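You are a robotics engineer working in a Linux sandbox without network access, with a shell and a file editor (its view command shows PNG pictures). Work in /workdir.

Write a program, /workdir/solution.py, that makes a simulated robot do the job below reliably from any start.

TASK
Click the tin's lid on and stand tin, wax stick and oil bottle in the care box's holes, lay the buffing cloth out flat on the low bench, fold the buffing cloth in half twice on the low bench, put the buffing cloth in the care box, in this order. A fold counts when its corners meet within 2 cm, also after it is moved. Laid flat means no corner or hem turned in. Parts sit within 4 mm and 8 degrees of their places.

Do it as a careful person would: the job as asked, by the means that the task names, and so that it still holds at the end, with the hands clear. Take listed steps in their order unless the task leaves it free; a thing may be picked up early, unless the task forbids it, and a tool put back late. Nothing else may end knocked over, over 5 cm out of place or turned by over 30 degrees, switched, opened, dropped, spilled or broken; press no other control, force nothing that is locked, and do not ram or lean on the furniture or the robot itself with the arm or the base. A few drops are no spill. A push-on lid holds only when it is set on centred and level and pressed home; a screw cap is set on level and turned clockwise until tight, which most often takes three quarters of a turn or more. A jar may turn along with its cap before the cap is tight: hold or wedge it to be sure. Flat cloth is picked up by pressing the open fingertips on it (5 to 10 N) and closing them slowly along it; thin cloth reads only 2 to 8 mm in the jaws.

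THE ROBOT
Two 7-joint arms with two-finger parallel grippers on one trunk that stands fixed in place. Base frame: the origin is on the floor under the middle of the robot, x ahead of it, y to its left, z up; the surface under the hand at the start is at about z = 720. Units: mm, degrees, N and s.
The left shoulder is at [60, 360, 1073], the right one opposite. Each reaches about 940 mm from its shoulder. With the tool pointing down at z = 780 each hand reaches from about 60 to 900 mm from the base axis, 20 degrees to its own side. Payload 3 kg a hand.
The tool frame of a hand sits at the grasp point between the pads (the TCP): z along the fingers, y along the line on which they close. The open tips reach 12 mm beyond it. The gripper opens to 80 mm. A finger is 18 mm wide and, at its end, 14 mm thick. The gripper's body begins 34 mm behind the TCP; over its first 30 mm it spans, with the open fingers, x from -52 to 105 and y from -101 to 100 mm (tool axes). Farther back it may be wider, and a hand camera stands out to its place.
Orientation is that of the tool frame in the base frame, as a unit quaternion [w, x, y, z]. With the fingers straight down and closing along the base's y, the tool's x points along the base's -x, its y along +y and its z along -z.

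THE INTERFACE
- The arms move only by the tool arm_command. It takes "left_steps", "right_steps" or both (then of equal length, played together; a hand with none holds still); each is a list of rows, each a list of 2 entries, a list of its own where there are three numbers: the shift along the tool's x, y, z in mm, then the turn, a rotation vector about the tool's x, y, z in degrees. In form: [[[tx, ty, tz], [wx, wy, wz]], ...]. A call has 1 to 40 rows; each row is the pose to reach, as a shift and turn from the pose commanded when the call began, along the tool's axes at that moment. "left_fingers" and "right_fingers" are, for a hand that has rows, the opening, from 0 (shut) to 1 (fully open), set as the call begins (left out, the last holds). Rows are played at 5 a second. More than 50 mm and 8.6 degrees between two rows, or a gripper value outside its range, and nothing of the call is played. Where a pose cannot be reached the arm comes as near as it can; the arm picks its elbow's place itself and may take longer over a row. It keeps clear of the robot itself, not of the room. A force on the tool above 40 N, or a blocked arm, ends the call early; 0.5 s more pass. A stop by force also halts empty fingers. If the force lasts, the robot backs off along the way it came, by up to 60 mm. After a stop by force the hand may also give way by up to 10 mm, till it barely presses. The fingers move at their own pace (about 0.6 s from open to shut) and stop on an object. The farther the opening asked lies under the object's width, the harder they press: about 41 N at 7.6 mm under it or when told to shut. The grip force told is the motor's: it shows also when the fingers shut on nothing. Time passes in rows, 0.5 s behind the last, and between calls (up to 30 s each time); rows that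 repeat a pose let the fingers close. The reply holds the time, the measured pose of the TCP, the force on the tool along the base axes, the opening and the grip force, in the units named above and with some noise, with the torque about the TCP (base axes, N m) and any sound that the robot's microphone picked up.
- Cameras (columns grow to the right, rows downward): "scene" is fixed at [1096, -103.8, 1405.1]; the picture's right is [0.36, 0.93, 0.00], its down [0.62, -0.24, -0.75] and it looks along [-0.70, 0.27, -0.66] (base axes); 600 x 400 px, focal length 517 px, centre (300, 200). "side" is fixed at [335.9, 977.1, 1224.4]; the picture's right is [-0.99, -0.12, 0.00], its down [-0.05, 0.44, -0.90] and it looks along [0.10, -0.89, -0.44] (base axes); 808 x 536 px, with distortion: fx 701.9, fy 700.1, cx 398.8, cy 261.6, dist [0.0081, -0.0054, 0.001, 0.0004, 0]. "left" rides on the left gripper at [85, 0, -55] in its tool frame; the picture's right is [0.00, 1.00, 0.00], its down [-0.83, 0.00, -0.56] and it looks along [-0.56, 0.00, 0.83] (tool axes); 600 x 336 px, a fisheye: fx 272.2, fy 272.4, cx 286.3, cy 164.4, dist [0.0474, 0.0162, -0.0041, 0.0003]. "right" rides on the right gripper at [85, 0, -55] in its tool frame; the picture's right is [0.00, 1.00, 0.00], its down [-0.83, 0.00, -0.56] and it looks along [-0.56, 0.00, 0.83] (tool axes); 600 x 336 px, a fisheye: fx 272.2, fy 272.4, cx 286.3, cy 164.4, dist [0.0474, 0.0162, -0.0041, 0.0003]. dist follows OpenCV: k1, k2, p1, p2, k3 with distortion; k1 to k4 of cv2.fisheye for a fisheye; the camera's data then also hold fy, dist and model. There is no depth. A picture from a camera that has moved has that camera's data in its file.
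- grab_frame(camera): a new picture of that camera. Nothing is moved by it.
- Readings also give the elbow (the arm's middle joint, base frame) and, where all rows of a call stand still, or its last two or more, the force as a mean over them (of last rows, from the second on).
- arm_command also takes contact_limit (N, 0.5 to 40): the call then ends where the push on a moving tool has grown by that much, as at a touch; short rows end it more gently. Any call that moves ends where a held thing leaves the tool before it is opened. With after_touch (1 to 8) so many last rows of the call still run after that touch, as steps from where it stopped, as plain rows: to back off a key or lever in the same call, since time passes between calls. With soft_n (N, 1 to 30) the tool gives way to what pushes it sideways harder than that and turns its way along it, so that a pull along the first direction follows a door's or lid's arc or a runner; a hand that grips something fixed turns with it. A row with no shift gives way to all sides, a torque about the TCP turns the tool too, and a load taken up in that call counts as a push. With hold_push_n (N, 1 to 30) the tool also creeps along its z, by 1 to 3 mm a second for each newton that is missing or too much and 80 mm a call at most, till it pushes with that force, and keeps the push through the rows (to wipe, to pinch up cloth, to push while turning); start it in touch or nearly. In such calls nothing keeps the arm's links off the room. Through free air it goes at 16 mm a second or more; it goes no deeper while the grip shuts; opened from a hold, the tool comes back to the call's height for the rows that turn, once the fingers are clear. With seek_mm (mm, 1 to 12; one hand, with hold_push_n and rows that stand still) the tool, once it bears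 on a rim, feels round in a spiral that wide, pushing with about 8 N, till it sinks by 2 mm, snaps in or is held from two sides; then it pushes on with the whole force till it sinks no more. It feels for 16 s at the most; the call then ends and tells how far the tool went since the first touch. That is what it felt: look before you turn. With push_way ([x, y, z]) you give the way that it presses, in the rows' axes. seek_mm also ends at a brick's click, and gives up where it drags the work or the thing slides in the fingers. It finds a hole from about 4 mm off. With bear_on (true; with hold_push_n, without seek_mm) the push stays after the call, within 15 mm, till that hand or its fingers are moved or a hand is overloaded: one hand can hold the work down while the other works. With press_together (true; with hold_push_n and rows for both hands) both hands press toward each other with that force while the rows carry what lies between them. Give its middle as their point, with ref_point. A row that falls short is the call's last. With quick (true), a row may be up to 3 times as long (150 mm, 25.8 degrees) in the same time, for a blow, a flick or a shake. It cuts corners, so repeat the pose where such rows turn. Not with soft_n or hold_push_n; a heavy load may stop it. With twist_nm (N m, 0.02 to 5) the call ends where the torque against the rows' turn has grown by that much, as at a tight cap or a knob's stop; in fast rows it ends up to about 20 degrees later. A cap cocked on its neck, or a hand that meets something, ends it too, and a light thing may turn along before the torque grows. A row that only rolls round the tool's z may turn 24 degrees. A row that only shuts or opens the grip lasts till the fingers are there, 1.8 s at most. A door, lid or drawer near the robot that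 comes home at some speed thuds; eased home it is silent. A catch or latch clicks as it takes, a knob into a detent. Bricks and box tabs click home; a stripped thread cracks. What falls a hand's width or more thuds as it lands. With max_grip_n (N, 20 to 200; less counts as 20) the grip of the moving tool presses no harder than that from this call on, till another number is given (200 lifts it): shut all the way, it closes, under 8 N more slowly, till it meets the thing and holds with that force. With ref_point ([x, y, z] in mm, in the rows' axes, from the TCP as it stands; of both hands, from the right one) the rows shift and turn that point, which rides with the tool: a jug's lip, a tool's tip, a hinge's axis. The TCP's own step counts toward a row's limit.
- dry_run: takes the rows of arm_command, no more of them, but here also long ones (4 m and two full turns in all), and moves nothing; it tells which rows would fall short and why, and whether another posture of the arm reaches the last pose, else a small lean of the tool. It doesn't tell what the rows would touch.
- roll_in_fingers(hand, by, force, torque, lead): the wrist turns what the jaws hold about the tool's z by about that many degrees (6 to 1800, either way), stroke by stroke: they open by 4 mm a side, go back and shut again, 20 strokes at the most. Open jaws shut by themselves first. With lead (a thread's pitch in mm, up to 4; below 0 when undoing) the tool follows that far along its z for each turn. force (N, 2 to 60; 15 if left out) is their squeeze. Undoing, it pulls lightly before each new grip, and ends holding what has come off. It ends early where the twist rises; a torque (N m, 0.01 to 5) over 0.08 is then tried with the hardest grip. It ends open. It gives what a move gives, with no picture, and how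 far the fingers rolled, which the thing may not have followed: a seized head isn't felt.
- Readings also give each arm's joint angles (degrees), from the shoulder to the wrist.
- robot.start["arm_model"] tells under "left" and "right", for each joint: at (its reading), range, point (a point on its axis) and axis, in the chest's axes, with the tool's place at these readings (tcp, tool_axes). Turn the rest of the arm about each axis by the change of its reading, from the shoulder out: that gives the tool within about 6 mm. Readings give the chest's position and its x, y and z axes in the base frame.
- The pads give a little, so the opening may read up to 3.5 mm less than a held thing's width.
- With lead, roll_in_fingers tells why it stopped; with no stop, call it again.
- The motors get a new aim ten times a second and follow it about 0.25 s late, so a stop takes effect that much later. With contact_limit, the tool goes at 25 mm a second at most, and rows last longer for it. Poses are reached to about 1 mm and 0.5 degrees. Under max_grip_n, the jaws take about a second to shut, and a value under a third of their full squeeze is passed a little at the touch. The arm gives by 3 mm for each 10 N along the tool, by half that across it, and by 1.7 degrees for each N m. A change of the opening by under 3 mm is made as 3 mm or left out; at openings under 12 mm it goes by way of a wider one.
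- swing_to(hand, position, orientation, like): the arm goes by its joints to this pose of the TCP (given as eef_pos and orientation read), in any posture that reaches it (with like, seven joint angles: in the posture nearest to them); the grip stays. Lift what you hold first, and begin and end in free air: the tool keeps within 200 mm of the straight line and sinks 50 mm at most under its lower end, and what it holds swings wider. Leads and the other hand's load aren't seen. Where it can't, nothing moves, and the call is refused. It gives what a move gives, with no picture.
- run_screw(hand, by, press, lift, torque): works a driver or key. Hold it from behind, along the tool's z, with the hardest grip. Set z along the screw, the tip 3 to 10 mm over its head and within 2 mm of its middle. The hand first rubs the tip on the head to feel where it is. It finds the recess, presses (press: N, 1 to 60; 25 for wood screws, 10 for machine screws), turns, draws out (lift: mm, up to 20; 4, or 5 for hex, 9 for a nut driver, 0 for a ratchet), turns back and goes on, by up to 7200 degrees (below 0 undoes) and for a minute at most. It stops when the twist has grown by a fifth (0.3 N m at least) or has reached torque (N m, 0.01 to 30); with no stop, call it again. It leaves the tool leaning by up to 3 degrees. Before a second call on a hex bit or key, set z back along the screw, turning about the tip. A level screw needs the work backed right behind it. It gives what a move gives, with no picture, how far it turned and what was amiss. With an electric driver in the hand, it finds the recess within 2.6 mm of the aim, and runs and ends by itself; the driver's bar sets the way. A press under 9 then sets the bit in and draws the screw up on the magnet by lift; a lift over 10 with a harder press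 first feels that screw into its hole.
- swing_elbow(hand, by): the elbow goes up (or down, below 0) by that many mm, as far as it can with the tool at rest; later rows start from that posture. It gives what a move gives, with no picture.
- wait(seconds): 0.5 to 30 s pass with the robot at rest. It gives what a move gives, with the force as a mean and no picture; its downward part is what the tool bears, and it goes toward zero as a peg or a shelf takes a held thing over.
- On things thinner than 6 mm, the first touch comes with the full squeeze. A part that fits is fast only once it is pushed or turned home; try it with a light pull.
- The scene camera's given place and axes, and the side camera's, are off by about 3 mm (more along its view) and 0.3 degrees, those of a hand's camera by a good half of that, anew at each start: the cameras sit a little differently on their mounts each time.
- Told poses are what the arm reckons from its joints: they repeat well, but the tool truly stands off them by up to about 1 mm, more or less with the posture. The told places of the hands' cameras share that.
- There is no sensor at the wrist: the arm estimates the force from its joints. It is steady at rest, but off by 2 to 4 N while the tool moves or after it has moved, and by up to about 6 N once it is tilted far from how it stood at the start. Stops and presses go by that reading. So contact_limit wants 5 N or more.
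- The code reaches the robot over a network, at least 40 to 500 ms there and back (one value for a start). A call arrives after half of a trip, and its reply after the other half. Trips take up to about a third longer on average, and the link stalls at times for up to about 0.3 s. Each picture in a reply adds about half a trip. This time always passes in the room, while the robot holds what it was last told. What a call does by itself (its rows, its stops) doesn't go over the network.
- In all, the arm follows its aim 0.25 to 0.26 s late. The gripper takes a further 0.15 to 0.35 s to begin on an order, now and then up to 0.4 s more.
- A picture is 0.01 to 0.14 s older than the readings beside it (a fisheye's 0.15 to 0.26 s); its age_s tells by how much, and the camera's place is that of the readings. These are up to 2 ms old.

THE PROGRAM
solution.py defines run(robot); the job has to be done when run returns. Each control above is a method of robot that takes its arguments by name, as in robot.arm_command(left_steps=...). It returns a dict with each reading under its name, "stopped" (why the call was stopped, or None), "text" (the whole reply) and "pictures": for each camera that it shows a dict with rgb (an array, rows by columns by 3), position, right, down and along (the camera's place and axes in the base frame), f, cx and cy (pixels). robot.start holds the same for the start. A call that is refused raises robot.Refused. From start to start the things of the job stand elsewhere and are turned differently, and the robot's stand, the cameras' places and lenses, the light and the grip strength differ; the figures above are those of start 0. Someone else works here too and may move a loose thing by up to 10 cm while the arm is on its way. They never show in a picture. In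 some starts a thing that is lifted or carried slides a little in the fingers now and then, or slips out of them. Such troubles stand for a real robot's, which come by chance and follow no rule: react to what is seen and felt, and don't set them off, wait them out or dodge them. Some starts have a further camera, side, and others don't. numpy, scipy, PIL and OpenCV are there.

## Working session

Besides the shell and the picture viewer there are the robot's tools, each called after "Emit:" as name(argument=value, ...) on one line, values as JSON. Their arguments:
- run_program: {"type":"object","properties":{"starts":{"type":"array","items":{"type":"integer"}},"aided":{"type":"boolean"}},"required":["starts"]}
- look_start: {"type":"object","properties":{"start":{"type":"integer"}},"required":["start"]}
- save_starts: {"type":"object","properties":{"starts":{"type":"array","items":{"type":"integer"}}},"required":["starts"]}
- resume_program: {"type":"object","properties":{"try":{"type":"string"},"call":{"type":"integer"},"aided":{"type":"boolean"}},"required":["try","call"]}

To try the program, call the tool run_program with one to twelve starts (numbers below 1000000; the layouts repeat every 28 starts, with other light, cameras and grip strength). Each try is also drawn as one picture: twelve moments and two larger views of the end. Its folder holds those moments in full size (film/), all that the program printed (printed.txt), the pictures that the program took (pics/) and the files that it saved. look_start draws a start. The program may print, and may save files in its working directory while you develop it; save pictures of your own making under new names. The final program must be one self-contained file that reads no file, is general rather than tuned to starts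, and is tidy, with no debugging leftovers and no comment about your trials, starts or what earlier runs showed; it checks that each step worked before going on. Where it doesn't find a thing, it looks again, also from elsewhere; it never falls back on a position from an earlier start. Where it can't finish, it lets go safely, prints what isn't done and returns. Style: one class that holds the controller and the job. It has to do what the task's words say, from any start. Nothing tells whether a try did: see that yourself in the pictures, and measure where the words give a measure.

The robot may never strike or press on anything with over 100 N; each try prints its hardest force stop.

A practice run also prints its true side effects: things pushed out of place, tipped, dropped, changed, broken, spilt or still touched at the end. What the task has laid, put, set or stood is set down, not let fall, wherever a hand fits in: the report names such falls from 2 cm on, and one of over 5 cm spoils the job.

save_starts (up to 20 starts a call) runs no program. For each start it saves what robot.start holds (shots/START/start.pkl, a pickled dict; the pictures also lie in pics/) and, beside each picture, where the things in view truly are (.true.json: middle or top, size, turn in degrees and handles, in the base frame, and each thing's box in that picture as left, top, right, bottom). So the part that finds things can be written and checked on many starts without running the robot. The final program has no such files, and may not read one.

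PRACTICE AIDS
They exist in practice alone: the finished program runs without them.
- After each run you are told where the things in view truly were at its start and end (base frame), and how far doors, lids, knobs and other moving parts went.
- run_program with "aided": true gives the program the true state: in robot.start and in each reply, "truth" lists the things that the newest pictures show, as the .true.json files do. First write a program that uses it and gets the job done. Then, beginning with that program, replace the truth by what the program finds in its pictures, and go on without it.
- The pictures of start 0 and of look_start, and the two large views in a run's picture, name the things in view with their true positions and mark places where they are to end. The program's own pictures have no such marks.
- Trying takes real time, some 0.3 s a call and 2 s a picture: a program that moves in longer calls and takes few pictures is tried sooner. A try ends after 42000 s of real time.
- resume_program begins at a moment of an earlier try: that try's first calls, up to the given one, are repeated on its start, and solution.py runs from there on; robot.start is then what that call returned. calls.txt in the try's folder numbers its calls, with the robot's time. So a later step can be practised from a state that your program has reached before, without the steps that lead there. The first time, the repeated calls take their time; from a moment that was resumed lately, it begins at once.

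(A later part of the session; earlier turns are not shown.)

```bash
cd /workdir; cat src/a_head.py src/b_colours.py | cut -c1-220; cat src/c_geom.py src/c_geom2.py src/e_sheet.py src/f_ctl.py
```

```text
"""Packs a wood care box: lid on the tin; tin, wax stick and oil bottle into their holes;
the buffing cloth laid flat, folded twice and put in. Units: mm, degrees, N; base frame."""
from functools import lru_cache
from types import SimpleNamespace

import cv2
import numpy as np
from scipy.optimize import minimize
from scipy.spatial.transform import Rotation

UP = np.array([0.0, 0.0, 1.0])
SHOULDER = {'left': np.array([60.0, 360.0]), 'right': np.array([60.0, -360.0])}
CAMERA_AT = np.array([85.0, 0.0, -55.0])
CAMERA_ALONG = np.array([-0.5616, 0.0, 0.8275])

# Heights of the bench, the board and the parts of the box.
BENCH, BOARD, FLOOR, INSERT, RIM = 720.0, 737.0, 743.0, 761.0, 777.0

# Holes in the box's own frame: x, y and half the width.
HOLES = {'tin': (-65.5, 116.0, 27.8), 'stick': (9.8, 116.0, 11.3), 'bottle': (72.0, 116.0, 19.4)}

# Outlines from the middle of the foot to the middle of the top: radius, height and colour up to there.
PROFILES = {
    'lid': [(27.5, 0, 'green'), (27.5, 11, 'green'), (0, 12, 'green')],
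    'bottle': [(18, 0, 'glass'), (18, 18, 'glass'), (18, 53, 'grey'), (18, 65, 'glass'), (15, 72, 'glass'),
               (9.5, 77, 'glass'), (9.5, 92, 'cap'), (0, 92, 'cap')],
    'open tin': [(26, 0, 'mirror'), (26, 3, 'grey'), (26, 22, 'green'), (26, 34, 'grey'), (24, 34, 'grey'),
                 (0, 34, 'polish')],
    'tin': [(26, 0, 'mirror'), (26, 3, 'grey'), (26, 22, 'green'), (26, 26, 'grey'), (27.5, 26, 'green'),
            (27.5, 37, 'green'), (0, 38, 'green')],
    'stick': [(10, 0, 'wax'), (10, 23, 'wax'), (10, 50, 'grey'), (10, 57, 'wax'), (7.5, 62, 'wax'), (0, 62, 'wax')],
}
TELLTALES = {'lid': ('green',), 'bottle': ('glass',), 'open tin': ('polish', 'green'), 'tin': ('green',),
             'stick': ('wax',)}

# How high over a thing's foot the grasp point goes.
GRIP_HEIGHT = {'lid': 15, 'bottle': 65, 'open tin': 26, 'tin': 41, 'stick': 54}

# Side of the square cloth, how far inside a hem the middle of a pinching finger goes, and how much a pinch gathers.
CLOTH, INSET, PLEAT = 350.0, 14.0, 40.0

# A corner of the cloth is sharp if it ends no farther than this from where its hems meet.
SHARP = 5.5

# The way down for the cloth that hangs doubled: height over its end, and distance to it.
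DOUBLED = [(162, 300), (138, 200), (113, 122), (85, 66), (57, 30), (28, 8), (0, 0)]

# The way of one end of the halved cloth down onto the other: height, distance to go, and the hands' roll.
OVER = [(160, 182, -9), (152, 145, -4), (72, 62, 0)]

# How far apart the hands hold the spine of the twice folded cloth, and its way into the box: x and z there, and roll.
SPAN = 140.0
DRAW = [(138, 1010, 25), (138, 882, 25), (100, 862, 22), (50, 834, 14), (10, 803, 8), (-28, 778, 3), (-47, 760, 0), (-53, 751, 0)]

# What the jaws read at the least on an end of two plies, and on a spine of four.
TWO_PLIES, FOUR_PLIES = 2.05, 4.2

# The way down for the open cloth, level at first so that its hem trails from the first touch.
SWEEP = [(291, 290), (250, 190), (200, 115), (150, 62), (100, 28), (50, 8), (0, 0)]

# After so many seconds the cloth is not begun anew.
PATIENCE = 4200

# Hue, its tolerance and the least saturation, all measured from the colour of the bench.
COLOURS = {'polish': (-76, 11, 0.3), 'wax': (-58, 11, 0.23), 'glass': (-44, 13, 0.18), 'green': (190, 38, 0.15),
           'cap': (124, 30, 0.13), 'cloth': (143, 16, 0.33)}


def unit(v):
    return np.asarray(v, float) / np.linalg.norm(v)


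def turn(axis, degrees):
    return Rotation.from_rotvec(unit(axis) * degrees, degrees=True).as_matrix()


def heading(degrees):
    return np.array([np.cos(np.radians(degrees)), np.sin(np.radians(degrees)), 0.0])


def azimuth(v):
    return np.degrees(np.arctan2(v[1], v[0]))


def wrap(degrees, period=360):
    return (degrees + period / 2) % period - period / 2


def angle_between(a, b):
    return np.degrees(Rotation.from_matrix(a.T @ b).magnitude())


def at(xy, z):
    return np.array([xy[0], xy[1], z], float)


def tool(camera_side, lean=0.0, toward=None):
    """Fingers down with the camera toward an azimuth; the tips then lean toward another (default: the same)."""
    down = np.column_stack([heading(camera_side), heading(camera_side - 90), -UP])
    return turn(heading((camera_side if toward is None else toward) - 90), lean) @ down


def project(picture, points):
    """Pixels (column, row) of points in a hand camera's fisheye picture."""
    axes = np.array([picture['right'], picture['down'], picture['along']], np.float32)
    c = (points - picture['position']).astype(np.float32) @ axes.T
    r = np.hypot(c[..., 0], c[..., 1]) + 1e-6
    t = np.arctan2(r, c[..., 2])
    k1, k2, k3, k4 = (float(k) for k in picture['dist'])
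    t2 = t * t
    s = t * (1 + t2 * (k1 + t2 * (k2 + t2 * (k3 + t2 * k4)))) / r
    return np.stack([picture['cx'] + picture['f'] * c[..., 0] * s, picture['cy'] + picture['fy'] * c[..., 1] * s], -1)


def sample(image, pixels):
    return cv2.remap(image, pixels.astype(np.float32), None, cv2.INTER_LINEAR)


def grid(low, high, z, step):
    """Points of a level plane; rows run along x and columns along y."""
    x, y = np.meshgrid(np.arange(low[0], high[0], step), np.arange(low[1], high[1], step), indexing='ij')
    return np.stack([x, y, np.full(x.shape, float(z))], -1)


def twist(hand, position, axes):
    """Splits a tool's turn into its lean (a rotation vector) and its camera's azimuth, unwound as the wrist needs."""
    normal = np.cross(-UP, axes[:, 2])
    lean = normal / max(np.linalg.norm(normal), 1e-9) * np.degrees(np.arccos(np.clip(-axes[2, 2], -1, 1)))
    side = azimuth(Rotation.from_rotvec(-lean, degrees=True).apply(axes[:, 0]))
    middle = wrist_middle(hand, position)
    return lean, middle + wrap(side - middle)


def wrist_middle(hand, position):
    """The camera's azimuth with the last joint in the middle of its range."""
    return azimuth(position[:2] - SHOULDER[hand]) + (135 if hand == 'left' else 225)


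def extension(hand, pose):
    """How far the wrist stands from the shoulder; the arm works well from about 230 to 710 mm."""
    back = pose[0] - 207 * pose[1][:, 2] - at(SHOULDER[hand], 1073)
    along = back @ pose[1][:, 2]
    return np.hypot(along, np.linalg.norm(back - along * pose[1][:, 2]) - 88)


def at_ease(hand, pose):
    return 230 < extension(hand, pose) < 712 and abs(twist(hand, *pose)[1] - wrist_middle(hand, pose[0])) < 150


def rows_needed(hand, start, end, step, pace):
    (lean0, side0), (lean1, side1) = twist(hand, *start), twist(hand, *end)
    degrees = np.linalg.norm(lean1 - lean0) + abs(side1 - side0)
    return max(1, int(np.ceil(max(np.linalg.norm(end[0] - start[0]) / step, degrees / pace))))


def between(hand, start, end, count):
    (lean0, side0), (lean1, side1) = twist(hand, *start), twist(hand, *end)
    return [(start[0] + t * (end[0] - start[0]),
             Rotation.from_rotvec(lean0 + t * (lean1 - lean0), degrees=True).as_matrix()
             @ tool(side0 + t * (side1 - side0))) for t in np.arange(1, count + 1) / count]


def raised(pose, by):
    return pose[0] + by * UP, pose[1]


def hand_gap(pose, opening, points):
    """The least distance between some points and the hand, which is taken as a few boxes."""
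    half = opening / 2
    boxes = np.array([[(-23, 0, -100), (23, 101, -34)], [(-52, 0, -84), (-22, 17, -44)],
                      [(72, 0, -85), (112, 22, -47)], [(-55, 0, -280), (55, 55, -100)],
                      [(-9, half, -12), (9, half + 14, 12)], [(-11, half, -34), (11, half + 27, -12)]])
    local = (points - pose[0]) @ pose[1]
    local[:, 1] = abs(local[:, 1])
    beyond = np.maximum(np.maximum(boxes[:, :1] - local, local - boxes[:, 1:]), 0)
    return np.linalg.norm(beyond, axis=2).min()


def largest_patch(mask):
    """The pixels (column, row) round the largest patch of a mask."""
    mask = cv2.morphologyEx(mask.astype(np.uint8), cv2.MORPH_OPEN, np.ones((3, 3), np.uint8))
    contours = cv2.findContours(mask, cv2.RETR_EXTERNAL, cv2.CHAIN_APPROX_NONE)[0]
    contour = max(contours, key=cv2.contourArea, default=None)
    if contour is None or cv2.contourArea(contour) < 300:
        raise RuntimeError('the cloth is not to be seen')
    return contour[:, 0]


def cloth_outline(pictures, middle, reach, step, z=BENCH + 2):
    """The outline of the cloth on a level plane, within some reach of a point. Later pictures count for more."""
    plane = grid(middle[:2] - reach, middle[:2] + reach, z, step)
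    votes = sum(3 ** k * sample(evidence(picture, 'cloth'), project(picture, plane)) for k, picture in enumerate(pictures))
    columns, rows = largest_patch(votes > 0).T
    return plane[rows, columns]


def area(outline):
    return cv2.contourArea(outline[:, :2].astype(np.float32))


def corner(outline, toward):
    """The point of an outline that sticks out most toward an azimuth, and whether it is a clean right angle."""
    around = np.roll(outline, -np.argmax(outline @ heading(toward)), 0)
    tip, hems, offsets = around[0], [], []
    for side in (around, around[::-1]):
        distance = np.linalg.norm(side - tip, axis=1)
        points = side[np.argmax(distance > 10):np.argmax(distance > 55)]
        if len(points) < 5:
            return SimpleNamespace(point=tip, clean=False)
        hem = unit(points[-3:].mean(0) - points[:3].mean(0))
        hems.append(hem)
        offsets.append(abs(np.cross(points - tip, hem)[:, 2]).max())
    log('    corner', tip[:2].round(), 'angle %.0f' % np.degrees(np.arccos(hems[0] @ hems[1])), np.round(offsets, 1))  #D
    return SimpleNamespace(point=tip, clean=abs(hems[0] @ hems[1]) < 0.3 and max(offsets) < 7)


def hems_meeting(outline, toward):
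    """Where the hems of a corner would meet, the way out along its diagonal, and how far the cloth ends short of that."""
    around = np.roll(outline, -np.argmax(outline @ heading(toward)), 0)
    middles, hems = [], []
    for side in (around, around[::-1]):
        distance = np.linalg.norm(side - around[0], axis=1)
        points = side[np.argmax(distance > 45):np.argmax(distance > 110)]
        if len(points) < 10:
            return None
        middles.append(points.mean(0))
        hems.append(unit(points[:len(points) // 2].mean(0) - points[len(points) // 2:].mean(0)))
    if abs(hems[0] @ hems[1]) > 0.3:
        return None
    point, out = meeting(np.array(middles), np.array(hems))[0], unit(hems[0] + hems[1])
    return SimpleNamespace(point=point, out=out, short=((point - outline) @ out).min())


def corner_spread(outline, toward):
    """How far apart the corners of the plies lie; they make steps where the outline sticks out toward an azimuth."""
    tip = outline[np.argmax(outline @ heading(toward))]
    near = outline[np.linalg.norm(outline - tip, axis=1) < 45]
    first, last = (near[np.argmax(near @ heading(toward + side))] for side in (-31, 31))
    return np.linalg.norm(first - last)


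def quad(outline):
    """The four corners of a sheet (near right, near left, far left, far right), and how far its hems stray."""
    yaw = wrap(cv2.minAreaRect(outline[:, :2].astype(np.float32))[2], 90)
    corners = np.array([outline[np.argmax(outline @ heading(yaw + side))] for side in (225, 135, 45, 315)])
    polygon = corners[:, :2].astype(np.float32)
    return corners, max(abs(cv2.pointPolygonTest(polygon, (float(x), float(y)), True)) for x, y, _ in outline[::3])


def sides(corners):
    """Lengths of the near, left, far and right sides."""
    return np.linalg.norm(np.roll(corners, -1, 0) - corners, axis=1)


def taut(hang, travel):
    """The way down that keeps a hanging cloth taut, level at first and steep at last: height over the end, distance to it."""
    return [(t * (hang + 15), t * t * travel) for t in np.linspace(1, 0, 7)]


def lowest_sight(picture):
    """The line of sight to the lowest tip of the hanging cloth."""
    pixels = largest_patch(evidence(picture, 'cloth') > 0)
    matrix = np.array([[picture['f'], 0, picture['cx']], [0, picture['fy'], picture['cy']], [0, 0, 1]])
    flat = cv2.fisheye.undistortPoints(pixels[None].astype(float), matrix, np.array(picture['dist'], float))[0]
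    sights = flat @ np.array([picture['right'], picture['down']]) + picture['along']
    return unit(sights[np.argmin(sights[:, 2] / np.hypot(sights[:, 0], sights[:, 1]))])


def meeting(origins, sights):
    """The point nearest to some lines, and how far it is off them."""
    across = np.eye(3) - np.einsum('ij,ik->ijk', sights, sights)
    point = np.linalg.solve(across.sum(0), np.einsum('ijk,ik->j', across, origins))
    return point, np.linalg.norm(np.einsum('ijk,ik->ij', across, point - origins), axis=1).max()


class CareBoxJob:
    """The controller of both arms, and the job."""

    def __init__(self, robot):
        self.robot = robot
        self.reading = robot.start
        self.aim = {hand: self.pose(hand) for hand in SHOULDER}
        self.white = {hand: bench_tint(robot.start['pictures'][hand]) for hand in SHOULDER}
        self.camera_error = {hand: np.zeros(2) for hand in SHOULDER}
        self.box = None
        self.bench = None
        self.things = {}
        self.load = None
        self.sounds = ''
        self.lid_on = False

    # ---------------------------------------------------------------- arms and cameras

    @staticmethod
    def attempt(step, /, *arguments, **options):
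        """Does a step if it can; tells whether it could."""
        try:
            step(*arguments, **options)
        except RuntimeError as error:
            log('ERROR (attempt)', step.__name__, error)  #D
            return False
        return True

    def pose(self, hand):
        w, x, y, z = self.reading[hand + '_orientation']
        return np.array(self.reading[hand + '_eef_pos'], float), Rotation.from_quat([x, y, z, w]).as_matrix()

    def opening(self, hand):
        return self.reading[hand + '_opening']

    def rows(self, hand, path):
        position, axes = self.aim[hand]
        return [[((p - position) @ axes).tolist(), Rotation.from_matrix(axes.T @ a).as_rotvec(degrees=True).tolist()]
                for p, a in path]

    def play(self, paths, fingers=None, **options):
        """Plays a list of poses for each hand; tells whether a touch ended it. Any other stop is an error."""
        feeling = 'contact_limit' in options or 'hold_push_n' in options
        for first in range(0, len(next(iter(paths.values()))), 40):
            call = {hand + '_steps': self.rows(hand, path[first:first + 40]) for hand, path in paths.items()}
            call.update({hand + '_fingers': width / 80 for hand, width in (fingers or {}).items()})
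            self.reading = self.robot.arm_command(**call, **options)
            self.sounds += str(self.reading.get('heard') or '')
            stopped, short = self.reading['stopped'], any('out of reach' in key for key in self.reading)
            dev_call(self, paths, first, options)  #D
            for hand, path in paths.items():
                (position, axes), (goal, goal_axes) = self.pose(hand), path[first:first + 40][-1]
                if stopped or feeling or np.linalg.norm(position - goal) > 2:
                    self.aim[hand] = position, axes
                else:
                    self.aim[hand] = goal, goal_axes
            if stopped and 'left the tool' in stopped:
                self.load = None
            elif stopped and feeling:
                return True
            if stopped or short:
                raise RuntimeError(stopped or 'an arm fell short')
        return False

    def move(self, *legs, step=45, pace=8, rest=0, fingers=None, **options):
        """Goes straight through the legs, each of which gives a pose for one hand or both."""
        paths = {hand: [self.aim[hand]] for leg in legs for hand in leg}
        for leg in legs:
            ends = {hand: leg.get(hand, path[-1]) for hand, path in paths.items()}
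            count = max(rows_needed(hand, paths[hand][-1], end, step, pace) for hand, end in ends.items())
            for hand, end in ends.items():
                paths[hand] += between(hand, paths[hand][-1], end, count)
        return self.play({hand: path[1:] + path[-1:] * rest for hand, path in paths.items()}, fingers, **options)

    def stay(self, hands, rows, width=None, **options):
        fingers = None if width is None else {hand: width for hand in hands}
        return self.play({hand: [self.aim[hand]] * rows for hand in hands}, fingers, **options)

    def settle(self, hand, pose, **options):
        """Moves to a pose in free air and takes out what the arm misses it by."""
        self.move({hand: pose}, rest=2, **options)
        if np.linalg.norm(self.pose(hand)[0] - pose[0]) > 0.4:
            self.aim[hand] = self.pose(hand)
            self.move({hand: pose}, rest=1)

    def swing(self, hand, pose):
        """Goes through free air to a pose, and arrives with the elbow up."""
        reach = azimuth(pose[0][:2] - SHOULDER[hand])
        roll = twist(hand, *pose)[1] - 180 - reach
        sign = 1 if hand == 'right' else -1
        x, y, z, w = Rotation.from_matrix(pose[1]).as_quat().tolist()
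        try:
            self.reading = self.robot.swing_to(hand=hand, position=pose[0].tolist(), orientation=[w, x, y, z],
                                               like=[float(sign * reach), 20, 0, 110, 0, 60, float(-sign * roll)])
        except self.robot.Refused as refusal:
            raise RuntimeError(str(refusal)) from refusal
        dev_call(self, {hand: [pose]}, 0, {'swing': 1})  #D
        self.aim[hand] = self.pose(hand)
        if self.reading['stopped']:
            raise RuntimeError(self.reading['stopped'])

    def can_follow(self, hand, poses):
        if not all(at_ease(hand, pose) for pose in poses):
            return False
        path = [self.aim[hand]]
        for pose in poses:
            path += between(hand, path[-1], pose, min(rows_needed(hand, path[-1], pose, 200, 40), 39 // len(poses)))
        reply = self.robot.dry_run(**{hand + '_steps': self.rows(hand, path[1:])})
        dev_dry(self, hand, poses, reply)  #D
        return not any('fall short' in key for key in reply)

    def picture(self, hand):
        reply = self.robot.grab_frame(camera=hand)
        picture = dict(reply['pictures'][hand])
        across, down = self.camera_error[hand]
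        picture['position'] = picture['position'] + across * picture['right'] + down * picture['down']
        dev_picture(self, hand, picture, reply)  #D
        load = self.load if self.load and self.load.hand == hand else None
        return prepare(picture, self.white[hand], self.pose(hand), self.opening(hand), load)

    @staticmethod
    def viewpoint(target, distance, side=180, slant=0):
        """The pose from which a hand's camera looks at a point from above, or by a slant from its own side."""
        axes = tool(side, 34 - slant)
        return target - axes @ (distance * CAMERA_ALONG + CAMERA_AT), axes

    def look(self, hand, pose):
        self.move({hand: pose}, rest=2, fingers=None if self.load else {hand: 80})
        return self.picture(hand)

    def overlook(self, target, distance, side=90, hand='left'):
        """A picture of a point from as nearly above as the arm allows."""
        poses = [self.viewpoint(target, distance, side, slant) for slant in range(0, 60, 5)]
        picture = self.look(hand, next((pose for pose in poses if extension(hand, pose) < 680), poses[-1]))
        if abs(self.reading[hand + '_joint angles'][2]) < 45 or self.aim[hand][0][2] < 940 or self.load:
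            self.raise_elbows([hand])
        else:
            self.attempt(self.swing, hand, self.aim[hand])
        return picture

    def rise(self, hand, z):
        position, axes = self.aim[hand]
        if position[2] < z - 1:
            away = position[:2] - SHOULDER[hand]
            clear = SHOULDER[hand] + unit(away) * np.clip(np.linalg.norm(away), 400, 720)
            self.move({hand: (at(position, min(z, max(position[2], 830))), axes)}, {hand: (at(clear, z), axes)})

    def park(self, hand):
        place = at(SHOULDER[hand] + (440, 0), 1100)
        if np.linalg.norm(self.aim[hand][0] - place) > 10:
            if not self.attempt(self.rise, hand, 950) and self.aim[hand][0][2] < 880:
                self.attempt(self.move, {hand: raised(self.aim[hand], 890 - self.aim[hand][0][2])})
            self.swing(hand, (place, tool(180)))

    def unwind(self, hand):
        """Brings an arm whose elbow has wandered back into a plain posture."""
        joints = self.reading[hand + '_joint angles']
        if max(abs(joints[2]), abs(joints[4])) > 25:
            self.rise(hand, 950)
            position, axes = self.aim[hand]
            away = SHOULDER[hand] + 540 * unit(position[:2] - SHOULDER[hand])
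            self.swing(hand, (at(away, 1000), tool(150 if hand == 'left' else 260)))

    def raise_elbows(self, hands=tuple(SHOULDER)):
        """Lifts an elbow that has wandered sideways, with the tool at rest."""
        for hand in hands:
            joints = self.reading[hand + '_joint angles']
            if abs(joints[1]) > 12 and abs(joints[2]) > 30:
                try:
                    self.reading = self.robot.swing_elbow(hand=hand, by=200)
                except self.robot.Refused:
                    continue
                dev_call(self, {hand: [self.aim[hand]]}, 0, {'elbow': 1})  #D
                self.aim[hand] = self.pose(hand)
```

```bash
cd /workdir; sed -n 1,330p src/h_cloth.py
```

```text
    # ---------------------------------------------------------------- handling the cloth

    def free_edge(self):
        """The y from which on the cloth lies well clear of the board."""
        return max(self.in_box(x, 270, 0)[1] for x in (-135, 135)) + 22

    def see_cloth(self):
        """The outline of the cloth, from high above it."""
        self.unwind('left')
        pictures = []
        for x, y in ((70, 410), (0, 50), (230, 200), (150, 650)):
            pictures.append(self.overlook(self.bench + (x, y, 0), 470))
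            try:
                middle = cloth_outline(pictures, self.bench + (130, 350, 0), 600, 3).mean(0)
                break
            except RuntimeError:
                self.park('right')
        else:
            raise RuntimeError('the cloth was not found')
        if middle[1] < self.aim['right'][0][1] + 480:
            self.park('right')
        middle[2] = terrain(self.box, middle) + 2
        pictures.append(self.overlook(middle - (0, 85, 0), 470))
        return cloth_outline(pictures, middle, 420, 1, middle[2])

    def holds_cloth(self, hand):
        return 0.7 < self.opening(hand) < 20

    @staticmethod
    def reaching(hand, point, side):
        """A hand at a point with its camera to one side, leaning no more than its reach asks.
        Low down it leans only so that both fingertips stay level."""
        toward = azimuth(point[:2] - SHOULDER[hand]) + (180 if extension(hand, (point, tool(side))) < 400 else 0)
        level = toward + wrap(side - toward, 180)
        toward = level + wrap(toward - level) * np.clip((point[2] - 765) / 60, 0, 1)
        for lean in range(0, 25 if point[2] < 765 else 80, 2):
            pose = point, tool(side, lean, toward)
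            if (228 if point[2] < RIM else 255) < extension(hand, pose) < 703:
                break
        return pose

    def line(self, right, span, along=90):
        """Both hands with the cloth between them, the left one so far from the right toward an azimuth."""
        return {'right': self.reaching('right', right, along + 180),
                'left': self.reaching('left', right + span * heading(along), along)}

    def lifted(self, hands, by):
        return {hand: raised(self.aim[hand], by) for hand in hands}

    def press_on(self, poses, width):
        """Sets the fingertips on the cloth, and presses lightly."""
        self.move({hand: raised(pose, 42) for hand, pose in poses.items()},
                  {hand: raised(pose, 2) for hand, pose in poses.items()}, step=22, fingers=dict.fromkeys(poses, width))
        self.stay(poses, 6, hold_push_n=8)

    def pinch(self, poses, width):
        """Presses the open fingertips on the cloth, shuts them and lifts them a little."""
        self.press_on(poses, width)
        if self.stay(poses, 2, 0, hold_push_n=8):
            self.stay(poses, 2, 0, hold_push_n=8)
        lifted = self.lifted(poses, 18)
        if not self.attempt(self.move, lifted, step=9, fingers=dict.fromkeys(poses, 0)):
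            self.move(lifted, step=9, rest=2, fingers=dict.fromkeys(poses, 0))
        log('    pinched', width, [self.opening(hand) for hand in poses])  #D

    def let_go(self, hands, width, press=False):
        """Opens the fingers and lifts them off. If they press meanwhile, they spread the pleat that they held."""
        if press:
            self.stay(hands, 4, hold_push_n=6)
        try:
            self.stay(hands, 2, width)
        except RuntimeError:
            self.move(self.lifted(hands, 8))
            self.stay(hands, 2, width)
        self.move(self.lifted(hands, 70), step=20)

    def hem_pose(self, hand, hem, along, inset, z):
        """A hand's pose so far along a hem and inside it. The hem is given by the way into the cloth across it,
        the way along it, and one end or both: from that end, or from the middle."""
        inward, onward, ends = hem
        point = np.mean(ends, 0) + along * onward + inset * inward
        point[1] = max(point[1], self.free_edge() - 8)
        return self.reaching(hand, at(point, z), azimuth(-inward))

    def look_at_hems(self, hems):
        """Hovers over the hems, and corrects their ends."""
        self.move({hand: raised(self.hem_pose(hand, hem, 25 * (len(hem[2]) == 1), INSET + 6, BENCH), 108)
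                   for hand, hem in hems.items()}, rest=2, fingers=dict.fromkeys(hems, 60))
        self.raise_elbows()
        for hand, (inward, onward, ends) in hems.items():
            picture = self.picture(hand)
            for k, end in enumerate(ends):
                seen = corner(cloth_outline([picture], end, 75, 1), azimuth((2 * k - 1) * onward - inward))
                off = np.linalg.norm(seen.point - end)
                if off > 45:
                    raise RuntimeError('the cloth is no longer in its place')
                if seen.clean or off > 20:
                    ends[k] = seen.point

    def take_hems(self, hems, along=PLEAT / 2 + 8):
        """Pinches hems, closing along them."""
        for deeper in (0, 4, 8):
            self.look_at_hems(hems)
            self.pinch({hand: self.hem_pose(hand, hem, along, INSET + deeper, BENCH + 14)
                        for hand, hem in hems.items()}, PLEAT)
            hems = {hand: hem for hand, hem in hems.items() if not self.holds_cloth(hand)}
            if not hems:
                return
            self.let_go(hems, PLEAT)
        raise RuntimeError('the cloth cannot be pinched')

    @staticmethod
    def side_hems(corners):
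        across = unit(corners[1] - corners[0] + (corners[2] - corners[3] if len(corners) > 2 else 0))
        onward = np.cross(across, UP)
        return {'right': (across, onward, list(corners[::3])), 'left': (-across, onward, list(corners[1:3]))}

    def take_sides(self, corners, *how):
        """Both hands pinch the cloth's sides: next to the near corners, or in the middle if all four are given.
        Tells how far apart they hold it, and toward which azimuth."""
        self.take_hems(self.side_hems(corners), *how)
        tips = {hand: position + 6 * axes[:, 2] for hand, (position, axes) in self.aim.items()}
        return np.linalg.norm(tips['left'] - tips['right']), azimuth(tips['left'] - tips['right'])

    def lay(self, end, way, path, span, along=90, first=()):
        """Lets the hanging cloth down so that it trails flat behind the hands, which go toward an azimuth
        till the right one is at the given end."""
        legs = []
        for above, before in path:
            point = end + above * UP - before * heading(way)
            inward = heading(way) * np.sign((SHOULDER['right'] - point[:2]) @ heading(way)[:2])
            reach = np.interp(point[2], (760, 850, 950), (835, 885, 912))
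            back = next((d for d in range(0, 400, 3)
                         if np.linalg.norm((point + d * inward)[:2] - SHOULDER['right']) < reach), 0)
            legs.append(self.line(point + back * inward, span, along))
        self.raise_elbows(['left'])
        self.move(*first, legs[0], step=35, rest=2)
        if not all(self.holds_cloth(hand) for hand in SHOULDER):
            raise RuntimeError('the cloth has slipped out')
        self.raise_elbows()
        self.move(*legs[1:], step=25)

    def farthest(self, reach):
        """The right hand's greatest x along the free edge."""
        return SHOULDER['right'][0] + np.sqrt(max(reach ** 2 - (self.free_edge() + INSET - SHOULDER['right'][1]) ** 2, 0))

    def withdraw_right(self):
        position, axes = self.aim['right']
        apart = self.reaching('right', at(position - (0, 40, 0), max(position[2], 900)), azimuth(axes[:, 0]))
        away = at((440, min(self.bench[1] - 190, position[1])), 1040)
        left, turned = self.aim['left']
        aside = max(300 - np.linalg.norm((left - position)[:2]), 0) * unit(at(left - position, 0))
        lifted = {'right': self.reaching('right', at(position, max(position[2], 890)), azimuth(axes[:, 0])),
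                  'left': self.reaching('left', at(left + aside, max(left[2], 890)), azimuth(turned[:, 0]))}
        self.move(lifted, {'right': apart}, {'right': (away, tool(260))})
        self.unwind('right')

    def trail_cloth(self, hand):
        """Lays the cloth down trailing from one hand, so that its lowest corner comes to lie far out."""
        other = 'left' if hand == 'right' else 'right'
        position = self.aim[hand][0]
        self.move({hand: self.reaching(hand, at(position, max(position[2], 980)), azimuth(self.aim[hand][1][:, 0])),
                   other: self.aim[other]}, fingers={other: 80})
        self.raise_elbows()
        if hand == 'right':
            self.move({'left': (at(SHOULDER['left'] + (400, 330), 1150), tool(120))})
        else:
            self.withdraw_right()
        y = self.free_edge() + (40 if hand == 'right' else 170)
        near, far = self.near_end(400)[0], self.farthest(880) - 30
        self.move(*({hand: self.reaching(hand, at((x, y), z), 270 if hand == 'right' else 90)}
                    for x, z in ((far - 60, 1170), (far, 1080), (near + 60, 920), (near, BENCH + 40))), step=35)
        self.let_go([hand], 60)

    def drop_cloth(self):
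        """After a step with the cloth has failed: lays down what is held of it, and frees the hands.
        Tells whether it was laid down trailing."""
        trailed = False
        try:
            self.stay(SHOULDER, 2)
            hand = next((hand for hand in ('right', 'left') if self.holds_cloth(hand)), None)
            if hand and max(position[2] for position, _ in self.aim.values()) > RIM + 20:
                self.trail_cloth(hand)
                trailed = True
            elif min(position[2] for position, _ in self.aim.values()) < RIM + 20:
                self.let_go(list(SHOULDER), 24)
            self.withdraw_right()
        except RuntimeError as error:
            log('ERROR (drop)', error)  #D
            self.free_hands()
        return trailed

    def free_hands(self):
        """Lowers what is held, lets go and parks both arms, whatever has gone wrong."""
        for hand in SHOULDER:
            if self.holds_cloth(hand) and self.aim[hand][0][2] > RIM + 20:
                self.attempt(self.move, {hand: (at(self.aim[hand][0], RIM), self.aim[hand][1])}, contact_limit=8)
            self.attempt(self.stay, [hand], 2, 60)
        for hand in ('right', 'left') * 2:
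            self.attempt(self.park, hand)

    # ---------------------------------------------------------------- laying the cloth flat

    def hang_up(self, outline, handle):
        """The left hand takes the cloth by its edge, as near to a point as it can, and holds it up."""
        poses = []
        if outline[:, 1].min() < self.bench[1] + 200:
            self.park('right')
        for end in sorted(outline[::12], key=lambda point: np.linalg.norm((point - handle)[:2])):
            near = outline[np.linalg.norm(outline - end, axis=1) < 25]
            inward = np.cross(at(np.linalg.svd(near[:, :2] - near[:, :2].mean(0))[2][0], 0), UP)
            if cv2.pointPolygonTest(outline[:, :2].astype(np.float32), (end + 10 * inward)[:2].tolist(), False) < 0:
                inward = -inward
            point = at(end + 18 * inward, terrain(self.box, end + 18 * inward) + 15)
            x, y, _ = point - self.bench
            if x > -160 and y < 690 and 330 < np.linalg.norm(point[:2] - SHOULDER['left']) < 770:
                poses.append((point, tool(120 + wrap(azimuth(inward) - 120, 180))))
        pose = next(filter(None, (self.choose('left', None, poses[k:k + 4], 50, poses[k][0][2] - 15)
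                                  for k in range(0, len(poses), 4))), None)
        if pose is None:
            raise RuntimeError('the left hand cannot get at the cloth')
        log('    handle', handle[:2].round(), 'taken', pose[0][:2].round())  #D
        self.move({'left': (at(pose[0], 900), pose[1])})
        self.pinch({'left': pose}, PLEAT)
        if not self.holds_cloth('left'):
            raise RuntimeError('the cloth was missed')
        top = at((480, 350), 1400)
        self.move({'left': raised(self.aim['left'], 150)},
                  {'left': (top, tool(90)), 'right': self.facing(at(top, 1080), 370)}, rest=2, fingers={'right': 80})
        self.raise_elbows(['left'])

    @staticmethod
    def facing(point, distance):
        """The pose from which the right camera looks level at a point, toward the left."""
        axes = tool(275, 56, 95)
        return point - axes @ (distance * CAMERA_ALONG + CAMERA_AT), axes

    def catch_lowest_corner(self):
        """The right hand takes the lowest tip of the hanging cloth, which is a corner; tells how low it hung."""
        top, picture = self.aim['left'][0], self.picture('right')
        sight = lowest_sight(picture)
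        tip = picture['position'] + sight * np.linalg.norm((top - picture['position'])[:2]) / np.linalg.norm(sight[:2])
        lift = np.clip(985 - tip[2], -120, 60)
        tip = tip + lift * UP
        self.move({'left': raised(self.aim['left'], lift), 'right': self.facing(tip, 250)}, rest=2)
        for _ in range(3):
            pictures = [self.look('right', self.facing(tip + (x, 0, 0), 250)) for x in (0, -90, 90)]
            origins, sights = np.array([p['position'] for p in pictures]), np.array([lowest_sight(p) for p in pictures])
            tip, miss = meeting(origins, sights)
            tip[2] = (origins + sights * np.einsum('ij,ij->i', tip - origins, sights)[:, None])[:, 2].min()
            log('    tip', tip.round(), 'miss %.1f' % miss, dev_tip(tip))  #D
            if np.linalg.norm((tip - top)[:2]) > 160 or tip[2] < 900:
                break
            grip, axes = tip + 13 * UP + 3 * heading(90), tool(270, 90, 90)
            self.move({'right': (grip - 110 * heading(90), axes)}, {'right': (grip, axes)}, step=30)
            self.stay(['right'], 3, 0)
            if self.holds_cloth('right'):
                return np.linalg.norm(self.aim['left'][0] - grip)
            self.move({'right': (grip - 130 * heading(90), axes)}, fingers={'right': 80})
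        raise RuntimeError('the lowest corner of the cloth was not caught')

    def near_end(self, hang):
        """Where the right hand ends when it lays cloth toward the robot: as far out as its reach allows."""
        x = np.clip(self.farthest(912) - hang - 45, self.bench[0] - 135, 480)
        return np.array([x, self.free_edge() + INSET, BENCH + 17])

    def take_next_corner(self, length):
        """Lays the cloth down between both hands, so that a second corner points outward, and takes that."""
        span = length - 15
        along = 90 - np.degrees(np.arccos(min(375 / span, 1)))
        self.lay(self.near_end(330) + 25 * UP, 180, taut(300, 370), span, along)
        self.let_go(['left'], 80)
        held = at(self.aim['right'][0], BENCH + 2)
        middle = held + 200 * heading(along) + 200 * heading(along - 90)
        outline = cloth_outline([self.look('left', self.viewpoint(middle, 420, 90, 20))], middle, 300, 2)
        apex = corner(outline, along - 110)
        log('    apex', apex.point.round(), 'from held %.0f' % np.linalg.norm(held - apex.point), 'length %.0f' % length)  #D
        if not (190 if apex.clean else 220) < np.linalg.norm(held - apex.point) < 390:
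            raise RuntimeError('no neighbouring corner came out')
        hem = unit(held - apex.point)
        self.take_hems({'left': (hem, np.cross(hem, UP), [apex.point])})

    def lay_outward(self):
        """Stretches the held hem and lets the cloth down away from the robot, so that its free corners lie near.
        The far part is left folded back widely, because a wide flap falls open again and a narrow one does not."""
        y = self.free_edge() + INSET + 6
        span = np.clip(np.linalg.norm(self.aim['left'][0] - self.aim['right'][0]) - 15, 240, 285)
        self.move(self.lifted(SHOULDER, 50), self.line(at((460, y), 850), span), step=35)
        self.raise_elbows(['left'])
        self.move(self.line(at((460, y), BENCH + 362), span), step=35, rest=1)
        self.move({'left': (self.aim['left'][0] + (0, 340 - span, 0), self.aim['left'][1])}, step=5, contact_limit=5)
        span = self.aim['left'][0][1] - self.aim['right'][0][1] - 10
        log('    span %.0f' % span)  #D
        self.lay(np.array([np.clip(self.farthest(835), self.bench[0] + 110, 695), y, BENCH + 37]), 0, SWEEP, span)
        self.let_go(list(SHOULDER), 60)

    def lay_inward(self):
        """Lets the cloth down toward the robot, so that it lies flat but for the held hem."""
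        hang, span = CLOTH - PLEAT - 8, CLOTH - 2 * INSET + 2
        self.lay(self.near_end(hang), 180, taut(hang, hang + 45), span, first=[self.lifted(SHOULDER, 90)])
        self.let_go(list(SHOULDER), PLEAT, press=True)

    def smooth(self, corners):
        """Presses on the near corners and draws them out, which pulls the ridges out of the cloth."""
        hems = self.side_hems(corners[:2])
        self.look_at_hems(hems)
        poses = {hand: self.hem_pose(hand, hem, 14, 13, BENCH + 14) for hand, hem in hems.items()}
        point = poses['left'][0]
        if np.linalg.norm(point[:2] - SHOULDER['left']) < 490:
            poses['left'] = point + UP, tool(90, 10, azimuth(SHOULDER['left'] - point[:2]))
        self.stay(SHOULDER, 2, 0)
        self.press_on(poses, 0)
        room = min(self.aim[hand][0][0] for hand in SHOULDER) - self.bench[0] + 180
        pull = np.clip(CLOTH + 8 - sides(corners)[1::2].min(), 0, max(room, 10))
        out = (CLOTH - np.linalg.norm(hems['left'][2][0] - hems['right'][2][0])) / 2 + 4
        log('    smooth pull %.0f out %.0f' % (pull, out))  #D
        self.move({hand: (self.aim[hand][0] - pull * onward - out * inward, self.aim[hand][1])
                   for hand, (inward, onward, _) in hems.items()}, step=6, rest=1, hold_push_n=6)
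        self.move(self.lifted(SHOULDER, 15), step=15)
        self.let_go(list(SHOULDER), 30)

    def uncurl(self, tip):
        """Takes a corner that curls up by its faces, bends it back and lets it fall flat. Tells whether it was caught,
        which it is not if it curls under."""
        crease = at(tip.point - (max(tip.short, 10) + 3) * tip.out, BENCH)
        width = np.clip(2 * tip.short + 24, 44, 80)

        def pose(inside, high, pitch=0):
            return self.leading(crease - inside * tip.out + high * UP, tip.out, pitch, wrist_middle('left', crease))
```

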